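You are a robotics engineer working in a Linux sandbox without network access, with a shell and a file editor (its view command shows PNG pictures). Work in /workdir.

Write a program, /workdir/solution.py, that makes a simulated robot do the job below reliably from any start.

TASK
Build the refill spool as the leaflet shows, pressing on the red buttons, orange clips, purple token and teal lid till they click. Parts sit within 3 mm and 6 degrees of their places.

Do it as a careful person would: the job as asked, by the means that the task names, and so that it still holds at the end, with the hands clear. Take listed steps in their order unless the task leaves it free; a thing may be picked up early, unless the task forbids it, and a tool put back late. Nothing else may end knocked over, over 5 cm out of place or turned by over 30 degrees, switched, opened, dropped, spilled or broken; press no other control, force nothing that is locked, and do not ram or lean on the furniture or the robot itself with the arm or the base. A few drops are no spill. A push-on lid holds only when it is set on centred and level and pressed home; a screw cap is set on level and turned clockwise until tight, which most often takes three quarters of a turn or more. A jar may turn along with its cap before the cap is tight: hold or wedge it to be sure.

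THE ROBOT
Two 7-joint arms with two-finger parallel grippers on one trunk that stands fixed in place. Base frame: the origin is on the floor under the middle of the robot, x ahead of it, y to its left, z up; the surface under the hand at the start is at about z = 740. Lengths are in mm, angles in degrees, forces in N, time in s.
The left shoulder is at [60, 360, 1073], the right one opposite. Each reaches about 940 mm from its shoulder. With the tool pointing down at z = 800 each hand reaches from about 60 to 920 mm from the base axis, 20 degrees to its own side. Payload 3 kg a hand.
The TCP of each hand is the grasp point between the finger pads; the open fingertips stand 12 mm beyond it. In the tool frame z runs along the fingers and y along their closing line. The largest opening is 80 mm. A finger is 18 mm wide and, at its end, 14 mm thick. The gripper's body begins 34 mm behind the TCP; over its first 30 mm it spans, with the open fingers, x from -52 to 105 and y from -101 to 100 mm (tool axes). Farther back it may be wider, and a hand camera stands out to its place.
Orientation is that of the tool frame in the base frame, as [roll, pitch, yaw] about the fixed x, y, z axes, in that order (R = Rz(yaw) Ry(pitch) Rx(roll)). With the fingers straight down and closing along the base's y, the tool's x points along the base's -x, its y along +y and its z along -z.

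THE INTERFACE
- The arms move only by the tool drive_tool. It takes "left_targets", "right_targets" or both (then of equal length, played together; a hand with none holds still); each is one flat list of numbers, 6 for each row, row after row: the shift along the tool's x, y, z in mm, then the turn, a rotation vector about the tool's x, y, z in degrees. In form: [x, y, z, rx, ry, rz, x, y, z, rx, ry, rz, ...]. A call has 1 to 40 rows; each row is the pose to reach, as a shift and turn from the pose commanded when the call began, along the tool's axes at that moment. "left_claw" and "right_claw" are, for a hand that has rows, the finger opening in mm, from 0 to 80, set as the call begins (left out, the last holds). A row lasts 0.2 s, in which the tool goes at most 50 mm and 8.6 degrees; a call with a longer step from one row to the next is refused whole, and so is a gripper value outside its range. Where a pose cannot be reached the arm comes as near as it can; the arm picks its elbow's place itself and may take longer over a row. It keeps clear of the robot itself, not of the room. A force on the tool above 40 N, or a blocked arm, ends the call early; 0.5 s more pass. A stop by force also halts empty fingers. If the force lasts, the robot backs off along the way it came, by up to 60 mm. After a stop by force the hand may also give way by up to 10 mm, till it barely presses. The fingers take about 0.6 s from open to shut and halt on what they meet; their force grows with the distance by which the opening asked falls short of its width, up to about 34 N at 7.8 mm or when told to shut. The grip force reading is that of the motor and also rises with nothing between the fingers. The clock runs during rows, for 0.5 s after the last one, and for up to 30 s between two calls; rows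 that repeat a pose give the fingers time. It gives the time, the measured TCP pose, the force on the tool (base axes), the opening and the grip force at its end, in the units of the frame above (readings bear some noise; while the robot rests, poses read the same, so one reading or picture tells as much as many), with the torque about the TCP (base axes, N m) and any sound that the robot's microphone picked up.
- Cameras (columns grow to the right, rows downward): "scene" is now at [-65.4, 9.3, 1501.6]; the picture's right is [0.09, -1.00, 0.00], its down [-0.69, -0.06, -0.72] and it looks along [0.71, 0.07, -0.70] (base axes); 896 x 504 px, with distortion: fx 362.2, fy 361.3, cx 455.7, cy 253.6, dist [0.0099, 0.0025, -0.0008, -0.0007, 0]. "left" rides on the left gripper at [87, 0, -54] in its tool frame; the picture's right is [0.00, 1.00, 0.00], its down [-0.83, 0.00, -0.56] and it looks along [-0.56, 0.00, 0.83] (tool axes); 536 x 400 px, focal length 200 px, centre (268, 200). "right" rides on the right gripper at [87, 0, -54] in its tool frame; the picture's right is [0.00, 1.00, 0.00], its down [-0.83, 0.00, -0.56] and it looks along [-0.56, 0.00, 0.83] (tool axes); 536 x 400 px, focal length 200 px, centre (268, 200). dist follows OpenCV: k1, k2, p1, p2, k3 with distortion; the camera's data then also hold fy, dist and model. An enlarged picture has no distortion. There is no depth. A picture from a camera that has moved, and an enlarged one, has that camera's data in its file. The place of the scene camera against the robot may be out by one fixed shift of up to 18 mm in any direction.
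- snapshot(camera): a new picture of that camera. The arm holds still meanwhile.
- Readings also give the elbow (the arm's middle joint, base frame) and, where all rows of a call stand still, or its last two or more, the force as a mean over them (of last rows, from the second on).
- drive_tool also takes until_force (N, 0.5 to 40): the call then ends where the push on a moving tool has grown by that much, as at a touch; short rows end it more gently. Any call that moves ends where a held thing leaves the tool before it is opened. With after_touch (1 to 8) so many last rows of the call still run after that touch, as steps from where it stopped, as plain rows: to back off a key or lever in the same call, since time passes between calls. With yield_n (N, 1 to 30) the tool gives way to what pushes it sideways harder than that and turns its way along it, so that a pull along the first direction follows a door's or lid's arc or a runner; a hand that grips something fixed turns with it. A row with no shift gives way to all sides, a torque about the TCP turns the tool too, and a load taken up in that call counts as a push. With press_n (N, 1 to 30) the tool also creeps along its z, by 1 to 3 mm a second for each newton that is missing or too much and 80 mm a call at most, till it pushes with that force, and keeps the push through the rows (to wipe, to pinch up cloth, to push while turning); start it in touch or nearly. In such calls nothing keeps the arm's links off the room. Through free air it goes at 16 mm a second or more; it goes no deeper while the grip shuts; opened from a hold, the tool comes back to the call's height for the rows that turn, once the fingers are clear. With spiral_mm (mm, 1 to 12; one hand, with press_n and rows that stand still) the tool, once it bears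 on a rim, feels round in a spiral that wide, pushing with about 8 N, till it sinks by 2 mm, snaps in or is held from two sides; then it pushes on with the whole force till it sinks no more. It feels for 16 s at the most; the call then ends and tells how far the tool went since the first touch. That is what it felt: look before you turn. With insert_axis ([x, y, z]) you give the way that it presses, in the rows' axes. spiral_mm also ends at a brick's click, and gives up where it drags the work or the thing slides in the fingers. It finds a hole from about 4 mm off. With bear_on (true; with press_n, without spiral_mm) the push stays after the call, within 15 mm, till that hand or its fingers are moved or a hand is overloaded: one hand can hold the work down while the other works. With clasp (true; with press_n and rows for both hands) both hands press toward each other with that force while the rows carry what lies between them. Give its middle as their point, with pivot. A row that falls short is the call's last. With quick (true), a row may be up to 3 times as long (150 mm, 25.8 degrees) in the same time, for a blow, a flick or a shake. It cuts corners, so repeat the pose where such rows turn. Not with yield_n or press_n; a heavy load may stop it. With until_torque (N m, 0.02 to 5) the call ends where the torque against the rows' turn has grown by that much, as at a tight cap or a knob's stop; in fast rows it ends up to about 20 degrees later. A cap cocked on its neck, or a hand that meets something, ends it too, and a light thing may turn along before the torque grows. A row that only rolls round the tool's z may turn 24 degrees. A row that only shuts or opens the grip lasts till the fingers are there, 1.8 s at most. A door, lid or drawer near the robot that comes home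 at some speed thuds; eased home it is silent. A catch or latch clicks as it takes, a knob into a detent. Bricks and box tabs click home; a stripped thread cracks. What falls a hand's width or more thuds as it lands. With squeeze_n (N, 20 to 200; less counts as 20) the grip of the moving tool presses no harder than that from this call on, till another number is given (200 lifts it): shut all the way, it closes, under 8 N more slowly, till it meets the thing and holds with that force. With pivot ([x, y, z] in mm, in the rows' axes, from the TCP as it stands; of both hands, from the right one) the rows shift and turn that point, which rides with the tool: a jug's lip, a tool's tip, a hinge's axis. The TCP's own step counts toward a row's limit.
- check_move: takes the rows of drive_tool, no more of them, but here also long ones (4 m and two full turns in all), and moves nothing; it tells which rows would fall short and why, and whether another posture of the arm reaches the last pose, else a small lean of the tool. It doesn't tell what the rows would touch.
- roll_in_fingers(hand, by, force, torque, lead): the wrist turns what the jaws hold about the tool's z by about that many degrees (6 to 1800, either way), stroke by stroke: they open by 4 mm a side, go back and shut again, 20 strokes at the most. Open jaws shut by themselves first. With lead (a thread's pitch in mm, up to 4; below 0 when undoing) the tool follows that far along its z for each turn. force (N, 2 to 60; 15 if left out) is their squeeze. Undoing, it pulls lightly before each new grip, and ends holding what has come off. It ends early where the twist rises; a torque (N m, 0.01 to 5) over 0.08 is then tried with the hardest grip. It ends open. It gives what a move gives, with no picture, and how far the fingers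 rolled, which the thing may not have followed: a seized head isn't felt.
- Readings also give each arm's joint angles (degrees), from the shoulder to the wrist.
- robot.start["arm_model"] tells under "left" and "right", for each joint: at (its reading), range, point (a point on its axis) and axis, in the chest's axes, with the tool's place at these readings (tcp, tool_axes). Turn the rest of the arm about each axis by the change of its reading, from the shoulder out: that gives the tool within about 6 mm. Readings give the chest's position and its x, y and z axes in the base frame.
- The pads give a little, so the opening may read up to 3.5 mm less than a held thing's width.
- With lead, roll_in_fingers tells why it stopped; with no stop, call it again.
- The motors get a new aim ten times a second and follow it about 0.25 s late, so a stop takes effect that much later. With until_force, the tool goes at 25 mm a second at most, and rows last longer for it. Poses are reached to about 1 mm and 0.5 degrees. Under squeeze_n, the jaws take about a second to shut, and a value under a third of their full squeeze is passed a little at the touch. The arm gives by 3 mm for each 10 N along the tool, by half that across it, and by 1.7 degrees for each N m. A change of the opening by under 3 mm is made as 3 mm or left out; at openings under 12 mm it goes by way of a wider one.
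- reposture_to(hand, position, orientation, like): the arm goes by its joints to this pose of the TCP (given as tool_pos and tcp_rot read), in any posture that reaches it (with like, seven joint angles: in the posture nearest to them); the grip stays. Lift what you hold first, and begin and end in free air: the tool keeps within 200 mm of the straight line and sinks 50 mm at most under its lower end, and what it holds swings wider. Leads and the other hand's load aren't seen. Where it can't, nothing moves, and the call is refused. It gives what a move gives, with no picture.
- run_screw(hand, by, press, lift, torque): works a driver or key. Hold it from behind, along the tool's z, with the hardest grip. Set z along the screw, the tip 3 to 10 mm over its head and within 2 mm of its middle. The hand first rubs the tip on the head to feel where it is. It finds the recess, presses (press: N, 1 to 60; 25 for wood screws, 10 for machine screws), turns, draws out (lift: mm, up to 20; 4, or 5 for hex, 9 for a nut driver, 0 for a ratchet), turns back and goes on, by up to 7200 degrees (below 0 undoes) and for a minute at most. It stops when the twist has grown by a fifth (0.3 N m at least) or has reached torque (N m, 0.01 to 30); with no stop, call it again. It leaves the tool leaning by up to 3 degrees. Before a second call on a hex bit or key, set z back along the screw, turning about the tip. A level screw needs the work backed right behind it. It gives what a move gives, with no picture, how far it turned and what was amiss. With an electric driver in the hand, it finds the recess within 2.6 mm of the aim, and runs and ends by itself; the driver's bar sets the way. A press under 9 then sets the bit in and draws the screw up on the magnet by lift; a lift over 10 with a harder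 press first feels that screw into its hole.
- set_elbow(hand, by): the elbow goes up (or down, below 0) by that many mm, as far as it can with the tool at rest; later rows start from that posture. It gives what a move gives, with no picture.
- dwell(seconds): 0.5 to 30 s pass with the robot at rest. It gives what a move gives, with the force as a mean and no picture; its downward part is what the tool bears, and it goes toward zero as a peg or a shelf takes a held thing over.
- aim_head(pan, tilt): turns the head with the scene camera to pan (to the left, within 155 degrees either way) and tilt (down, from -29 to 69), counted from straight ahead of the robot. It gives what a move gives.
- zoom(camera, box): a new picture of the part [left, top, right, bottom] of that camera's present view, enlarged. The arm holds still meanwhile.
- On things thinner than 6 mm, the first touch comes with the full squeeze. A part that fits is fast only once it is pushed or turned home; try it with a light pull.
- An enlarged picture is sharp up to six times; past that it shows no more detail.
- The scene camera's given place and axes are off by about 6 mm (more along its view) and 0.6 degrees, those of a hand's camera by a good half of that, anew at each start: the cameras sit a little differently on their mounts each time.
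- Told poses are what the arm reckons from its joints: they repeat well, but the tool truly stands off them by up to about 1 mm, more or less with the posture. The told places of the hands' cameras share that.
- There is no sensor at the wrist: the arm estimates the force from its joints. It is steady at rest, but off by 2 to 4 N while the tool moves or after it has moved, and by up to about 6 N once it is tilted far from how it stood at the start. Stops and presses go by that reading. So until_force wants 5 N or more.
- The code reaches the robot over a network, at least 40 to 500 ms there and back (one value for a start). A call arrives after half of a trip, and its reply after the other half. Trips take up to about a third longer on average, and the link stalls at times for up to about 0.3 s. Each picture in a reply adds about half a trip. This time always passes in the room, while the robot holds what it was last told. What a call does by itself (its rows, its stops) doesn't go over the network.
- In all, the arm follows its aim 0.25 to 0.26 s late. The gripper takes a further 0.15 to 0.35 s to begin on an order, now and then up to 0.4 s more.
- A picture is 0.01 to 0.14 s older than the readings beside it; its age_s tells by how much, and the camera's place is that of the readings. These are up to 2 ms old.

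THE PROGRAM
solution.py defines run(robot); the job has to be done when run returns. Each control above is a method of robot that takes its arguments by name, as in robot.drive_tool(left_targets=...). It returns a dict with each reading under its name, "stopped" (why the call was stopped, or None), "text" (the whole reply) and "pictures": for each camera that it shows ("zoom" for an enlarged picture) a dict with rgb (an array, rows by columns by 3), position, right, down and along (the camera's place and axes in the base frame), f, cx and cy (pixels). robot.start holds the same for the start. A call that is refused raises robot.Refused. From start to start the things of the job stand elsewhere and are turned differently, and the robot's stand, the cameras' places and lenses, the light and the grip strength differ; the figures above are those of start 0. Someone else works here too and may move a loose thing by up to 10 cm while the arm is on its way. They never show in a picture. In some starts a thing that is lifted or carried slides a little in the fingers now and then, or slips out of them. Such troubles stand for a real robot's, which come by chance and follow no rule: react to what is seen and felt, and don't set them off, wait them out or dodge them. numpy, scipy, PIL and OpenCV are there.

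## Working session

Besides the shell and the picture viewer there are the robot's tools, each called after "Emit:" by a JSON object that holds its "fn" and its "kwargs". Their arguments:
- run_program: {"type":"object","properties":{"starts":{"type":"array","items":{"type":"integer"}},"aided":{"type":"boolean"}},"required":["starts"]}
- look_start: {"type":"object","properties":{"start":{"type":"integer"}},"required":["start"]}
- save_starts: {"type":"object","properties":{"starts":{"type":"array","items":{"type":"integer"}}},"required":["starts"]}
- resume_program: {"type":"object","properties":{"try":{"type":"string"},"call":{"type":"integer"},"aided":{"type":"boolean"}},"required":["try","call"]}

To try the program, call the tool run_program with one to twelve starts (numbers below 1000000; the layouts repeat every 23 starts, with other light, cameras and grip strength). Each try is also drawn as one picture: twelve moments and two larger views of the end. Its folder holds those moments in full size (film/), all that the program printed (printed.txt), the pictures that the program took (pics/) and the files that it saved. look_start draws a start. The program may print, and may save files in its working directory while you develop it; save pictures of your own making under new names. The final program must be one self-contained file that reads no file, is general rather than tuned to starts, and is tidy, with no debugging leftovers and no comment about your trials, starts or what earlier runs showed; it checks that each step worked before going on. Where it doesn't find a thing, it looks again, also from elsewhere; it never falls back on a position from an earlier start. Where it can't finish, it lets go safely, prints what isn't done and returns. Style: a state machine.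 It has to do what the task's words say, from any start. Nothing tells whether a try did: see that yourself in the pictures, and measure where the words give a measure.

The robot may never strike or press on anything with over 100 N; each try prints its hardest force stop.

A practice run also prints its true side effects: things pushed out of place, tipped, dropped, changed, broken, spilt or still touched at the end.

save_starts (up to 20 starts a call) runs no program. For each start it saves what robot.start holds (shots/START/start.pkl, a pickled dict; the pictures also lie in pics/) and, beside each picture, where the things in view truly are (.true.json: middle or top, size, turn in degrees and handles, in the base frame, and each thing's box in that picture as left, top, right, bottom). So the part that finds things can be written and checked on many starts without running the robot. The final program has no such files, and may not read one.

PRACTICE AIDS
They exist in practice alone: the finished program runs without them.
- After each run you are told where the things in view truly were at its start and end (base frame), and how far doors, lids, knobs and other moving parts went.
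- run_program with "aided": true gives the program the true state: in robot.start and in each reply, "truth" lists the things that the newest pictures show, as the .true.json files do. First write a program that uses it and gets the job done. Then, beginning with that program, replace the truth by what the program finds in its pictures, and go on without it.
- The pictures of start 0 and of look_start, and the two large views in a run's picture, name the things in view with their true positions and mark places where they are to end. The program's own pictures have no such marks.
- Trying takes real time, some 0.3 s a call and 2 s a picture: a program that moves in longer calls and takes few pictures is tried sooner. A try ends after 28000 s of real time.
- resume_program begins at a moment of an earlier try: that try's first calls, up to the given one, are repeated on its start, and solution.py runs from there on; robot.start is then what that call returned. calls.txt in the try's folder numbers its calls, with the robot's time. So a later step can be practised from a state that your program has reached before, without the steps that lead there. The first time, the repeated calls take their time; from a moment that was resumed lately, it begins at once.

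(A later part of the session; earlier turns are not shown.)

View /workdir/pics/o1.png

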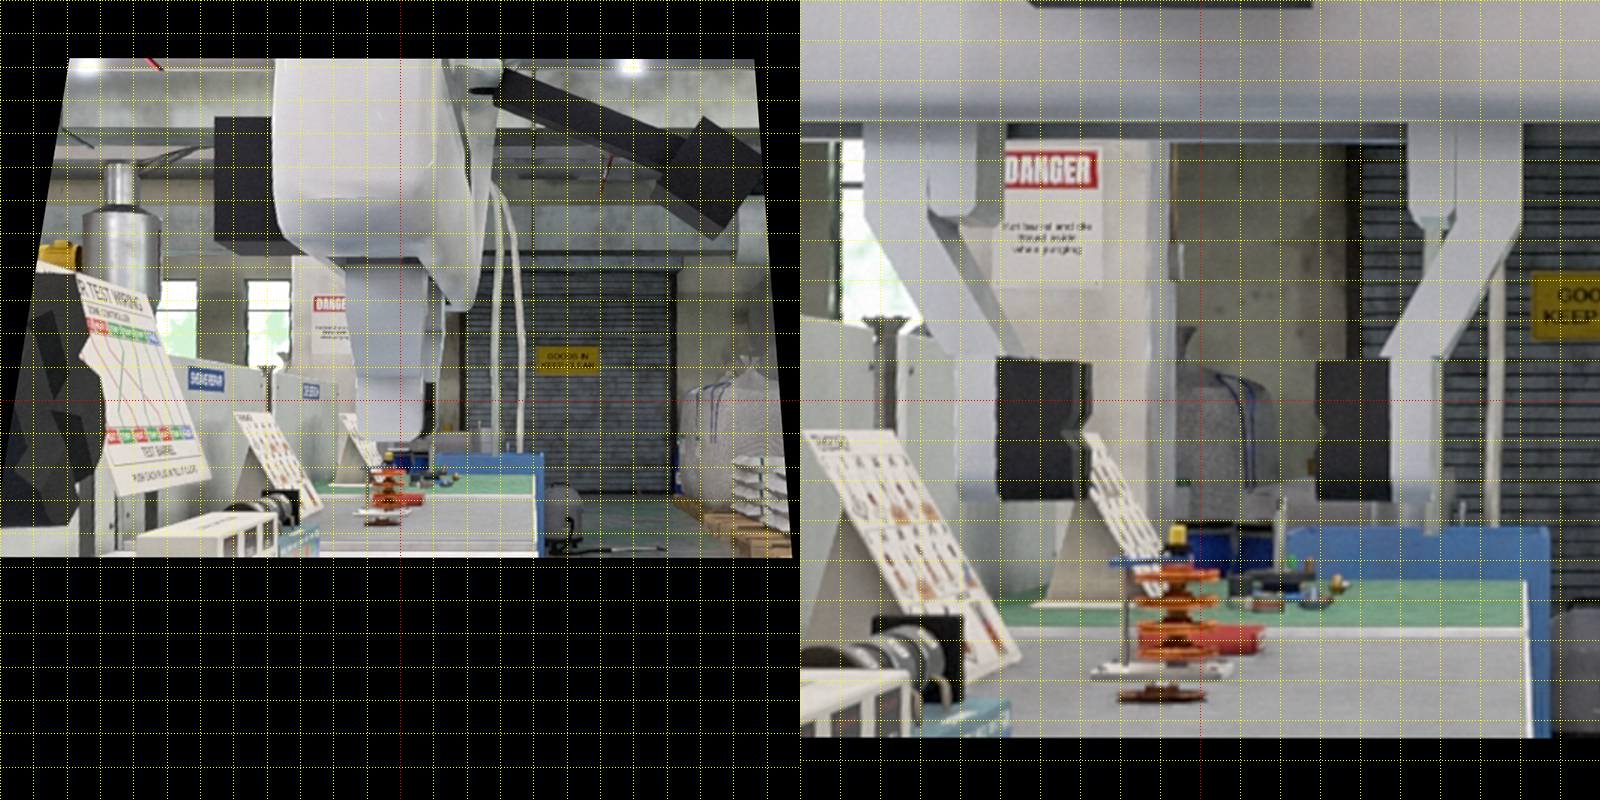

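View /workdir/pics/o2.png

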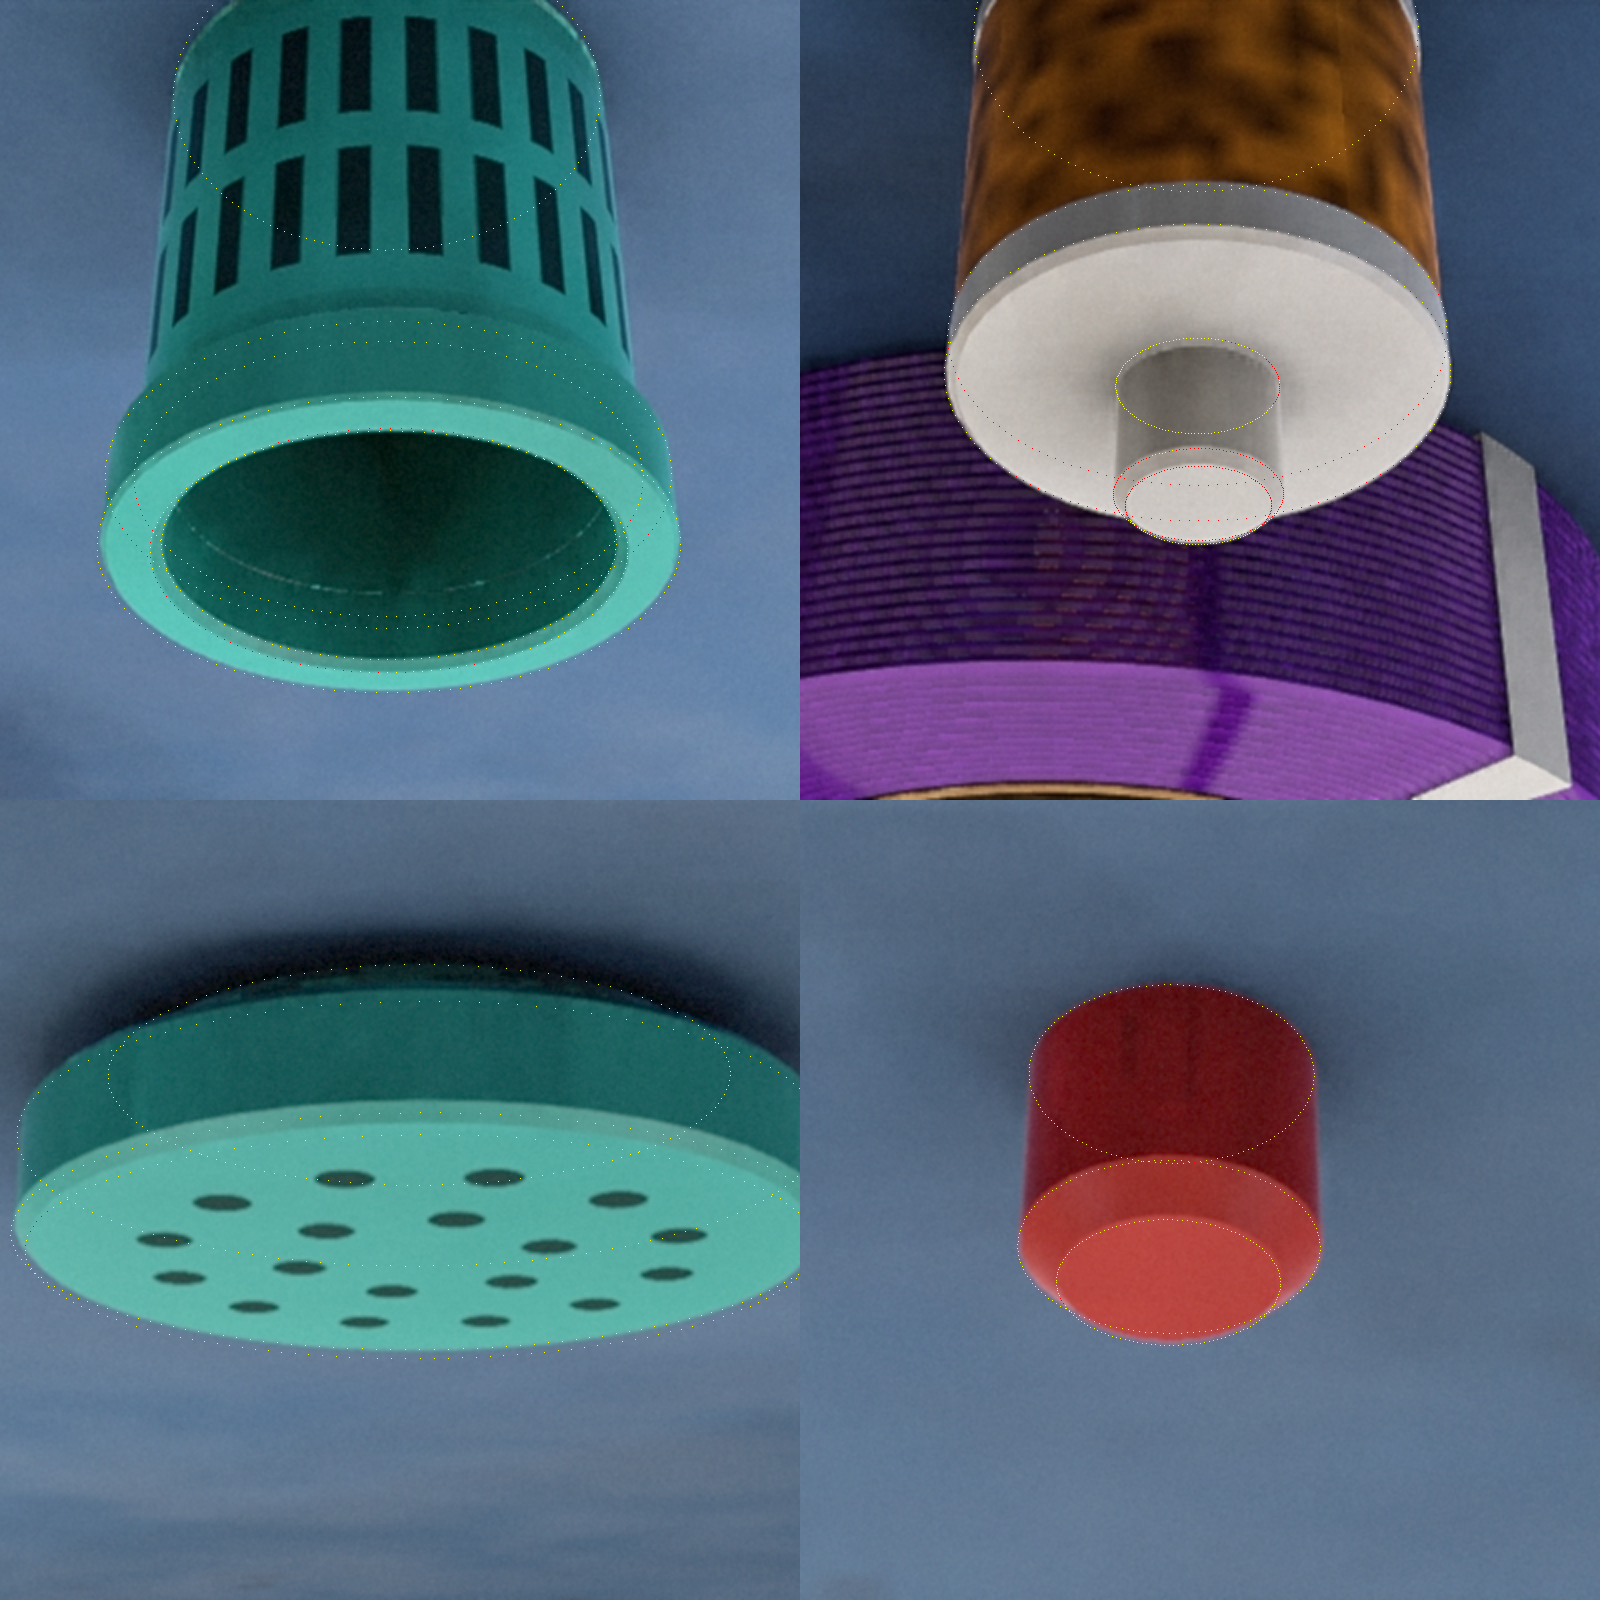

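```bash
cd /workdir; ls; ls dev runs shots; cat dev/base0.py; cat solution.py | head -100
```

```text
dev
pics
runs
shots
solution.py
start0
dev:
ba1.py
ba2.py
ba3.py
base0.py
cals0.pkl
cams_collar.pkl
cams_post.pkl
meas.py
mont.py
ov.py
t1.py
t2.py
t3.py

runs:
001_start0
003_start0
004_start0
005_start0
006_start0

shots:
0
1
10
11
2
3
4
5
6
7
8
9
import numpy as np, json, time, pickle
from scipy.spatial.transform import Rotation as Rot
def rpy(r): return Rot.from_euler('xyz',r,degrees=True).as_matrix()
def down(yaw, lean=0.0, az=0.0):
    # tool x points along yaw (camera side); lean: fingers lean toward azimuth az
    R=Rot.from_euler('z',yaw,degrees=True).as_matrix()@np.diag([1.,-1,-1])
    a=np.radians(az)
    return Rot.from_rotvec(np.radians(lean)*np.array([np.sin(a),-np.cos(a),0])).as_matrix()@R
class B:
    def __init__(s,robot):
        s.robot=robot; s.r=robot.start; s.log=[]
    def pose(s,h): return np.array(s.r[h+'_tool_pos'],float), rpy(s.r[h+'_tcp_rot'])
    def rows(s,h,p,R,step=40,astep=8,turn=None):
        p0,R0=s.pose(h)
        d=R0.T@(np.array(p,float)-p0); w=Rot.from_matrix(R0.T@R).as_rotvec(degrees=True)
        n=int(max(1,np.ceil(np.linalg.norm(d)/step),np.ceil(np.linalg.norm(w)/astep)))
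        return [float(v) for i in range(1,n+1) for v in np.r_[d*i/n,w*i/n]]
    def go(s,h,p,R,step=40,claw=None,**k):
        rows=s.rows(h,p,R,step)
        a={h+'_targets':rows}
        if claw is not None:a[h+'_claw']=claw
        t=time.time()
        s.r=s.robot.drive_tool(**a,**k)
        p1,R1=s.pose(h)
        print('go',h,np.round(p,1),'err',np.round(p1-p,2),np.round(Rot.from_matrix(R1@R.T).as_rotvec(degrees=True),2),'F',s.r[h+'_contact_force'],'w',s.r[h+'_width'],'q',s.r[h+'_joint angles'],'stop',s.r['stopped'],'t',s.r['t'],'real %.1f'%(time.time()-t),list(s.r.get('pictures',{}).keys()))
        return s.r
    def zoom_at(s,h,P,half,tag=''):
        p,R=s.pose(h)
        c=R.T@(np.array(P,float)-p)-np.array([87,0,-54.])
        u=268+200*c[1]/(c@[-.56,0,.83]); v=200+200*(c@[-.83,0,-.56])/(c@[-.56,0,.83])
        hw=max(44.7,200*half/(c@[-.56,0,.83])); hh=hw*400/536
        u=np.clip(u,hw,536-hw); v=np.clip(v,hh,400-hh)
        t=time.time()
        r=s.robot.zoom(camera=h,box=[int(u-hw),int(v-hh),int(u+hw),int(v+hh)])
        s.log.append(dict(tag=tag,hand=h,pos=p,R=R,w=s.r[h+'_width'],q=s.r[h+'_joint angles'],pic=r['pictures']['zoom'],keys=list(r.keys())))
        pickle.dump(s.log,open('log.pkl','wb'))
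        return r

    def look(s,h,P,yaw,dist,half,tag,lean=0,az=0,off=0):
        # camera at dist from P, P seen off degrees below the optical axis
        R=down(yaw,lean,az); a=np.radians(34.2+off)
        loc=np.array([86.5,0,-53.6])+dist*np.array([-np.sin(a),0,np.cos(a)])
        s.go(h,np.array(P)-R@loc,R)
        s.robot.dwell(seconds=0.5)
        s.r=s.robot.dwell(seconds=0.5)
        return s.zoom_at(h,P,half,tag)
import numpy as np, json, time, pickle
from scipy.spatial.transform import Rotation as Rot
def rpy(r): return Rot.from_euler('xyz',r,degrees=True).as_matrix()
def down(yaw, lean=0.0, az=0.0):
    # tool x points along yaw (camera side); lean: fingers lean toward azimuth az
    R=Rot.from_euler('z',yaw,degrees=True).as_matrix()@np.diag([1.,-1,-1])
    a=np.radians(az)
    return Rot.from_rotvec(np.radians(lean)*np.array([np.sin(a),-np.cos(a),0])).as_matrix()@R
class B:
    def __init__(s,robot):
        s.robot=robot; s.r=robot.start; s.log=[]
    def pose(s,h): return np.array(s.r[h+'_tool_pos'],float), rpy(s.r[h+'_tcp_rot'])
    def rows(s,h,p,R,step=40,astep=8,turn=None):
        p0,R0=s.pose(h)
        d=R0.T@(np.array(p,float)-p0); w=Rot.from_matrix(R0.T@R).as_rotvec(degrees=True)
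        n=int(max(1,np.ceil(np.linalg.norm(d)/step),np.ceil(np.linalg.norm(w)/astep)))
        return [float(v) for i in range(1,n+1) for v in np.r_[d*i/n,w*i/n]]
    def go(s,h,p,R,step=40,claw=None,**k):
        rows=s.rows(h,p,R,step)
        a={h+'_targets':rows}
        if claw is not None:a[h+'_claw']=claw
        t=time.time()
        s.r=s.robot.drive_tool(**a,**k)
        p1,R1=s.pose(h)
        print('go',h,np.round(p,1),'err',np.round(p1-p,2),np.round(Rot.from_matrix(R1@R.T).as_rotvec(degrees=True),2),'F',s.r[h+'_contact_force'],'w',s.r[h+'_width'],'q',s.r[h+'_joint angles'],'stop',s.r['stopped'],'t',s.r['t'],'real %.1f'%(time.time()-t),list(s.r.get('pictures',{}).keys()))
        return s.r
    def zoom_at(s,h,P,half,tag=''):
        p,R=s.pose(h)
        c=R.T@(np.array(P,float)-p)-np.array([87,0,-54.])
        u=268+200*c[1]/(c@[-.56,0,.83]); v=200+200*(c@[-.83,0,-.56])/(c@[-.56,0,.83])
        hw=max(44.7,200*half/(c@[-.56,0,.83])); hh=hw*400/536
        u=np.clip(u,hw,536-hw); v=np.clip(v,hh,400-hh)
        t=time.time()
        r=s.robot.zoom(camera=h,box=[int(u-hw),int(v-hh),int(u+hw),int(v+hh)])
        s.log.append(dict(tag=tag,hand=h,pos=p,R=R,w=s.r[h+'_width'],q=s.r[h+'_joint angles'],pic=r['pictures']['zoom'],keys=list(r.keys())))
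        pickle.dump(s.log,open('log.pkl','wb'))
        return r

    def look(s,h,P,yaw,dist,half,tag,lean=0,az=0,off=0):
        # camera at dist from P, P seen off degrees below the optical axis
        R=down(yaw,lean,az); a=np.radians(34.2+off)
        loc=np.array([86.5,0,-53.6])+dist*np.array([-np.sin(a),0,np.cos(a)])
        s.go(h,np.array(P)-R@loc,R)
        s.robot.dwell(seconds=0.5)
        s.r=s.robot.dwell(seconds=0.5)
        return s.zoom_at(h,P,half,tag)
def run(robot):
    b=B(robot); h='left'
    p,R=b.pose(h); cmd=[p,R]; log=[]
    def mv(T,Rt=None,step=40,hold=0,tag='',**k):
        T=np.array(T,float); Rt=cmd[1] if Rt is None else Rt
        d=cmd[1].T@(T-cmd[0]); w=Rot.from_matrix(cmd[1].T@Rt).as_rotvec(degrees=True)
        n=int(max(1,np.ceil(np.linalg.norm(d)/step),np.ceil(np.linalg.norm(w)/8)))
        rows=[float(v) for i in list(range(1,n+1))+[n]*hold for v in np.r_[d*i/n,w*i/n]]
        b.r=robot.drive_tool(left_targets=rows,**k); dd=T-cmd[0]; cmd[0]=T; cmd[1]=Rt
        p1,R1=b.pose(h)
        print(tag,'d',np.round(dd,2),'e',np.round(p1-T,2),np.round(Rot.from_matrix(R1@Rt.T).as_rotvec(degrees=True),1),b.r['left_joint angles'],b.r['left_contact_force'])
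        return p1
    T=np.array([720,60,870.])
    mv(T,down(180))
    for i in range(2): mv(T,tag='zero')
    for i in range(8): mv(cmd[0]+[0,0,-3],tag='z')
    for i in range(8): mv(cmd[0]+[.25,0,0],tag='x+')
    for i in range(8): mv(cmd[0]+[-.25,0,0],tag='x-')
    for i in range(8): mv(cmd[0]+[0,.25,0],tag='y+')
    for i in range(8): mv(cmd[0]+[0,-.25,0],tag='y-')
    for i in range(3):
        mv(cmd[0]+[0,0,15],tag='up'); mv(cmd[0]+[0,0,-15],tag='dn')
    for i in range(3):
        mv(cmd[0]+[0,0,15],tag='up'); mv(cmd[0]+[0,0,-15],step=2,tag='dnslow')
    for i in range(2):
        mv(cmd[0]+[0,0,15],tag='up'); mv(cmd[0]+[0,0,-15],step=3,tag='dnforce',until_force=8)
    for T in ([700,30,850],[740,90,850],[680,80,850]):
        p=mv(T,tag='goal')
        for i in range(4):
            p=mv(cmd[0]+(T-p)*.6,tag='  fix'); print('     left',np.round(p-T,2))
```

View /workdir/start0/pics/000_scene.png

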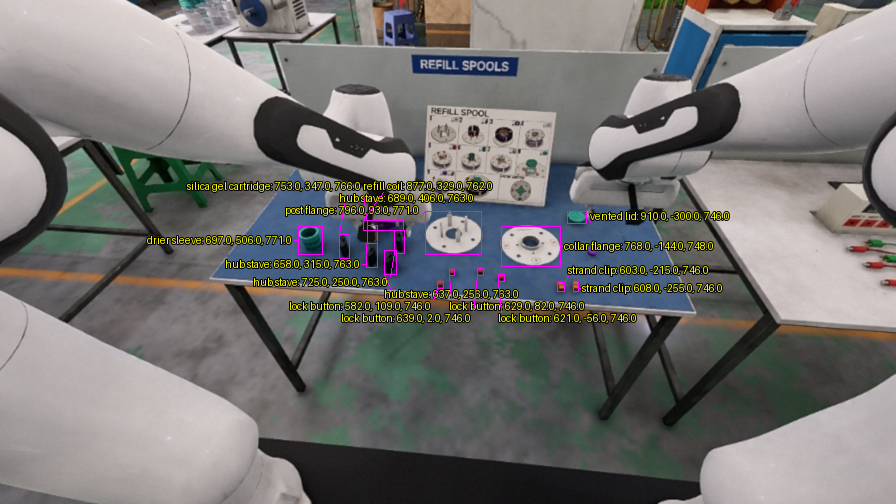

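```bash
cd /workdir; ls pics runs/*/pics | head -150; cat shots/0/pics/000_scene.true.json | head -80; ls shots/0 shots/0/pics
```

```text
pics:
m1.png
m2.png
m_starts.png
o1.png
o2.png

runs/001_start0/pics:
000_left.json
000_left.png
000_right.json
000_right.png
000_scene.json
000_scene.png
001_zoom.json
001_zoom.png
002_zoom.json
002_zoom.png
003_zoom.json
003_zoom.png
004_zoom.json
004_zoom.png
005_zoom.json
005_zoom.png
006_zoom.json
006_zoom.png
007_zoom.json
007_zoom.png
008_zoom.json
008_zoom.png
009_zoom.json
009_zoom.png
010_zoom.json
010_zoom.png
011_zoom.json
011_zoom.png
012_zoom.json
012_zoom.png

runs/003_start0/pics:
000_left.json
000_left.png
000_right.json
000_right.png
000_scene.json
000_scene.png
007_left.json
007_left.png
011_zoom.json
011_zoom.png
012_zoom.json
012_zoom.png
014_zoom.json
014_zoom.png
017_zoom.json
017_zoom.png
018_zoom.json
018_zoom.png
019_zoom.json
019_zoom.png
022_zoom.json
022_zoom.png
023_zoom.json
023_zoom.png
025_zoom.json
025_zoom.png
026_zoom.json
026_zoom.png
029_zoom.json
029_zoom.png
031_zoom.json
031_zoom.png
032_zoom.json
032_zoom.png
034_zoom.json
034_zoom.png
037_zoom.json
037_zoom.png
038_zoom.json
038_zoom.png

runs/004_start0/pics:
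000_left.json
000_left.png
000_right.json
000_right.png
000_scene.json
000_scene.png
004_zoom.json
004_zoom.png
009_zoom.json
009_zoom.png
014_zoom.json
014_zoom.png
019_zoom.json
019_zoom.png
023_zoom.json
023_zoom.png
030_zoom.json
030_zoom.png
034_zoom.json
034_zoom.png
035_zoom.json
035_zoom.png
040_zoom.json
040_zoom.png
041_zoom.json
041_zoom.png
046_zoom.json
046_zoom.png
051_zoom.json
051_zoom.png
055_zoom.json
055_zoom.png
060_zoom.json
060_zoom.png
065_zoom.json
065_zoom.png
069_zoom.json
069_zoom.png
074_zoom.json
074_zoom.png
079_zoom.json
079_zoom.png
085_zoom.json
085_zoom.png
090_zoom.json
090_zoom.png
095_zoom.json
095_zoom.png
099_zoom.json
099_zoom.png
104_zoom.json
104_zoom.png
110_zoom.json
110_zoom.png
111_zoom.json
111_zoom.png
116_zoom.json
116_zoom.png
121_zoom.json
121_zoom.png
125_zoom.json
125_zoom.png
130_zoom.json
130_zoom.png
135_zoom.json
135_zoom.png
139_zoom.json
139_zoom.png
{"time_s": 0.0, "things": [{"name": "post flange", "centre": [796.0, 93.0, 771.0], "size": [176.0, 176.0, 62.0], "yaw": -66.0, "tilt": 0, "foot_top_z": [740.0, 802.0], "box": [425, 211, 481, 254]}, {"name": "hub stave", "centre": [725.0, 250.0, 763.0], "size": [21.0, 56.0, 46.0], "yaw": -71.0, "tilt": 0, "foot_top_z": [740.0, 786.0], "box": [394, 230, 404, 253]}, {"name": "hub stave", "centre": [658.0, 315.0, 763.0], "size": [21.0, 56.0, 46.0], "yaw": -89.0, "tilt": 0, "foot_top_z": [740.0, 786.0], "box": [366, 243, 377, 267]}, {"name": "hub stave", "centre": [637.0, 256.0, 763.0], "size": [21.0, 56.0, 46.0], "yaw": -97.0, "tilt": 0, "foot_top_z": [740.0, 786.0], "box": [384, 250, 396, 274]}, {"name": "hub stave", "centre": [689.0, 406.0, 763.0], "size": [21.0, 56.0, 46.0], "yaw": -74.0, "tilt": 0, "foot_top_z": [740.0, 786.0], "box": [339, 234, 349, 258]}, {"name":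 "refill coil", "centre": [877.0, 329.0, 762.0], "size": [156.0, 156.0, 44.0], "yaw": -92.0, "tilt": 0, "foot_top_z": [740.0, 784.0], "box": [363, 220, 403, 230]}, {"name": "collar flange", "centre": [768.0, -144.0, 748.0], "size": [176.0, 176.0, 16.0], "yaw": -79.0, "tilt": 0, "foot_top_z": [740.0, 756.0], "box": [501, 226, 560, 266]}, {"name": "drier sleeve", "centre": [697.0, 506.0, 771.0], "size": [56.0, 56.0, 62.0], "yaw": -104.0, "tilt": 0, "foot_top_z": [740.0, 802.0], "box": [298, 226, 322, 254]}, {"name": "silica gel cartridge", "centre": [753.0, 347.0, 766.0], "size": [43.0, 43.0, 53.0], "yaw": -80.0, "tilt": 0, "foot_top_z": [740.0, 793.0], "box": [367, 225, 377, 243]}, {"name": "lock button", "centre": [629.0, 82.0, 746.0], "size": [15.0, 15.0, 13.0], "yaw": -85.0, "tilt": 0, "foot_top_z": [740.0, 753.0], "box": [449, 269, 454, 275]}, {"name": "lock button", "centre": [582.0, 109.0, 746.0], "size": [15.0, 15.0, 13.0], "yaw": -96.0, "tilt": 0, "foot_top_z": [740.0, 753.0], "box": [437, 281, 443, 288]}, {"name": "lock button", "centre": [621.0, -56.0, 746.0], "size": [15.0, 15.0, 13.0], "yaw": -130.0, "tilt": 0, "foot_top_z": [740.0, 753.0], "box": [498, 274, 504, 281]}, {"name": "lock button", "centre": [639.0, 2.0, 746.0], "size": [15.0, 15.0, 13.0], "yaw": -60.0, "tilt": 0, "foot_top_z": [740.0, 753.0], "box": [477, 268, 483, 275]}, {"name": "vented lid", "centre": [910.0, -300.0, 746.0], "size": [56.0, 56.0, 13.0], "yaw": -74.0, "tilt": 0, "foot_top_z": [740.0, 753.0], "box": [567, 211, 586, 223]}, {"name": "strand clip", "centre": [603.0, -215.0, 746.0], "size": [12.0, 24.0, 13.0], "yaw": -81.0, "tilt": 0, "foot_top_z": [740.0, 753.0], "box": [557, 282, 564, 291]}, {"name": "strand clip", "centre": [608.0, -255.0, 746.0], "size": [12.0, 24.0, 13.0], "yaw":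 -99.0, "tilt": 0, "foot_top_z": [740.0, 753.0], "box": [573, 281, 578, 291]}]}shots/0:
pics
start.pkl

shots/0/pics:
000_left.json
000_left.png
000_left.true.json
000_right.json
000_right.png
000_right.true.json
000_scene.json
000_scene.png
000_scene.true.json
```

```bash
cd /workdir; cat dev/ba3.py; cat dev/ov.py; cat dev/mont.py; cat runs/005_start0/calls.txt | head -40
```

```text
exec(open('dev/ba1.py').read().split("L=pickle")[0])
L=pickle.load(open('runs/004_start0/log.pkl','rb'))
def model(g,kind):
    E=[circle(0,0,g[2],g[0],120,1)]
    if kind=='post': E.append(circle(0,0,0,g[1],40,-1))
    for a in np.radians([45,135,225,315]): E.append(circle(66*np.cos(a),66*np.sin(a),0,g[3],24,-1))
    if kind=='collar':
        for a in np.radians([0,90,180,270]): E.append(circle(g[1]*np.cos(a),g[1]*np.sin(a),0,g[4],16,-1))
    return np.vstack([e[0] for e in E]),np.vstack([e[1] for e in E])
for kind,P0,yaw,g,c0 in [('post',[796,93,743],-66,[88,25.7,-.5,6.1,4],[1.8,-.25,-2.8]),('collar',[768,-144,743],-79,[88,40.1,-.5,6.1,3.4],[-4.5,1.5,9.2])]:
  for free in [(),('f',),('bias',),('z',),('f','bias','z')]:
    V=[l for l in L if l['tag']==kind]
    x=np.r_[c0,0,0,0,P0,yaw,g,0,0].astype(float) # 0-5 cal,6-9 pose,10-14 geom,15 bias,16 f
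    idx=[0,1,2,3,4,5,6,7,9,10,11,12,13]+([14] if kind=='collar' else [])+[dict(f=16,bias=15,z=8)[k] for k in free]
    def cams(x):
        out=[]
        for l in V:
            C,R=camof(l); out.append((C+l['R']@x[:3],R@rv(x[3:6])))
        return out
    def pj(l,C,R,P,x):
        p=l['pic']; c=np.array([p['cx']-.5,p['cy']-.5]); return (proj(l,C,R,P)-.5-c)*(1+x[16]/100)+c
    chs=[gaussian_filter(l['pic']['rgb'][...,0].astype(float),0.8) for l in V]
    for reach in [14,8,4,3,3]:
        obs=[]
        for l,(C,R),ch in zip(V,cams(x),chs):
            P,N=model(x[10:15],kind); P=P@Rz(x[9]).T+x[6:9]; N=N@Rz(x[9]).T
            uv=pj(l,C,R,P,x); t=pj(l,C,R,P+.01*np.cross(N,[0,0,1]),x)-uv; n=np.c_[t[:,1],-t[:,0]]; n/=np.linalg.norm(n,axis=1)[:,None]
            n*=np.sign(((pj(l,C,R,P+.01*N,x)-uv)*n).sum(1))[:,None]
            e,ok=search(ch,uv,n,reach); obs.append((e,n,ok))
        def res(y):
            xx=x.copy(); xx[idx]=y
            P,_=model(xx[10:15],kind); P=P@Rz(xx[9]).T+xx[6:9]
            return np.concatenate([(((pj(l,C,R,P,xx)-e)*n).sum(1)+xx[15])[ok] for l,(C,R),(e,n,ok) in zip(V,cams(xx),obs)])
        r=least_squares(res,x[idx],loss='cauchy',f_scale=max(.5,reach/8),max_nfev=30); x[idx]=r.x
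    print(kind,free,x.round(2).tolist(),np.median(abs(r.fun)).round(3))
exec(open('dev/ba1.py').read().split("L=pickle")[0])
L=pickle.load(open('runs/004_start0/log.pkl','rb'))
cals={'left':np.array([2.13,-.04,-4.7,-.14,-.18,.2]),'right':np.array([-4.66,1.38,7.8,.17,-.08,-.03])}
def cam(l):
    x=cals[l['hand']]; C,R=camof(l); return l['pos']+l['R']@(x[:3]+[86.5,0,-53.6]),R@rv(x[3:6])
def back(l,uv,z,CR=None):
    C,R=CR or cam(l); p=l['pic']; uv=np.atleast_2d(uv).astype(float)+.5
    r=np.c_[(uv[:,0]-p['cx'])/p['f'],(uv[:,1]-p['cy'])/p['f'],np.ones(len(uv))]@R.T
    return C+r*((z-C[2])/r[:,2])[:,None]
def overlay(l,curves,CR=None,k=2,gain=1):
    C,R=CR or cam(l)
    im=cv2.resize((255*(l['pic']['rgb']/255.)**(1/gain)).astype(np.uint8),None,fx=k,fy=k,interpolation=cv2.INTER_CUBIC)
    for P in curves:
        for u,v in (proj(l,C,R,P))*k-.5:
            if 0<=u<im.shape[1]-1 and 0<=v<im.shape[0]-1: im[int(round(v)),int(round(u))]=(255,255,0) if im[int(round(v)),int(round(u))].mean()<150 else (255,0,0)
    return im
def circ(c,z,r,n=200): return circle(c[0],c[1],z,r,n,1)[0]
def fitc(l,c,z,r,ch,sign=1,arc=(0,360),free='xyr',reach=(8,4,2,2),CR=None):
    C,R=CR or cam(l); x=np.array([c[0],c[1],z,r],float); idx=['xyzr'.index(k) for k in free]
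    a=np.radians(np.linspace(*arc,100)); d=np.c_[np.cos(a),np.sin(a),0*a]
    f=lambda x: proj(l,C,R,x[:3]+x[3]*d)-.5
    ch=gaussian_filter(ch.astype(float),.8)
    for rc in reach:
        uv=f(x); t=np.gradient(uv,axis=0); n=np.c_[t[:,1],-t[:,0]]; n/=np.linalg.norm(n,axis=1)[:,None]
        n*=np.sign(((f(x+[0,0,0,.01])-uv)*n).sum(1))[:,None]*sign
        e,ok=search(ch*10,uv,n,rc)
        def res(y):
            xx=x.copy(); xx[idx]=y; return ((f(xx)-e)*n).sum(1)[ok]
        r_=least_squares(res,x[idx],loss='cauchy',f_scale=max(.4,rc/6)); x[idx]=r_.x
    return x.round(2),np.median(abs(r_.fun)).round(2)
import sys,glob
from PIL import Image,ImageDraw
def mont(files,out,cols=3,w=536,h=400):
    rows=(len(files)+cols-1)//cols
    W=Image.new('RGB',(cols*w,rows*h))
    for i,f in enumerate(files):
        im=Image.open(f).convert('RGB'); im.thumbnail((w,h))
        ImageDraw.Draw(im).text((3,3),f.split('/')[-1],fill=(255,255,0))
        W.paste(im,((i%cols)*w,(i//cols)*h))
    W.save(out)
if __name__=='__main__':
    mont(sys.argv[3:],sys.argv[1],int(sys.argv[2]))
1 2.6 s drive_tool
2 6.5 s drive_tool
3 6.6 s snapshot
4 10.0 s drive_tool
5 14.2 s drive_tool
6 14.3 s zoom
7 17.3 s drive_tool
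8 17.4 s zoom
9 17.5 s zoom
10 17.6 s zoom
11 20.6 s drive_tool
12 24.0 s drive_tool
13 27.8 s drive_tool
14 29.3 s drive_tool
15 30.1 s drive_tool
16 30.9 s drive_tool
17 31.7 s drive_tool
18 32.4 s drive_tool
19 33.2 s drive_tool
20 34.0 s drive_tool
21 34.8 s drive_tool
22 35.5 s drive_tool
23 36.3 s drive_tool
24 37.1 s drive_tool
25 37.8 s drive_tool
26 38.6 s drive_tool
27 39.4 s drive_tool
28 40.1 s drive_tool
29 40.9 s drive_tool
30 41.7 s drive_tool
31 42.5 s drive_tool
32 43.2 s drive_tool
33 44.0 s drive_tool
34 45.4 s drive_tool
35 46.7 s drive_tool
36 49.1 s drive_tool
37 50.2 s drive_tool
38 50.3 s snapshot
39 51.9 s drive_tool
40 52.0 s snapshot
```

```bash
cd /workdir; ls runs/004_start0/pics/*zoom.png | wc -l; python3 dev/mont.py pics/m1.png 4 $(ls runs/004_start0/pics/*zoom.png | head -16); python3 dev/mont.py pics/m2.png 4 $(ls runs/004_start0/pics/*zoom.png | tail -15); python3 dev/mont.py pics/m3.png 3 runs/001_start0/pics/00[1-9]_zoom.png runs/001_start0/pics/01[0-2]_zoom.png
```

```text
31
```

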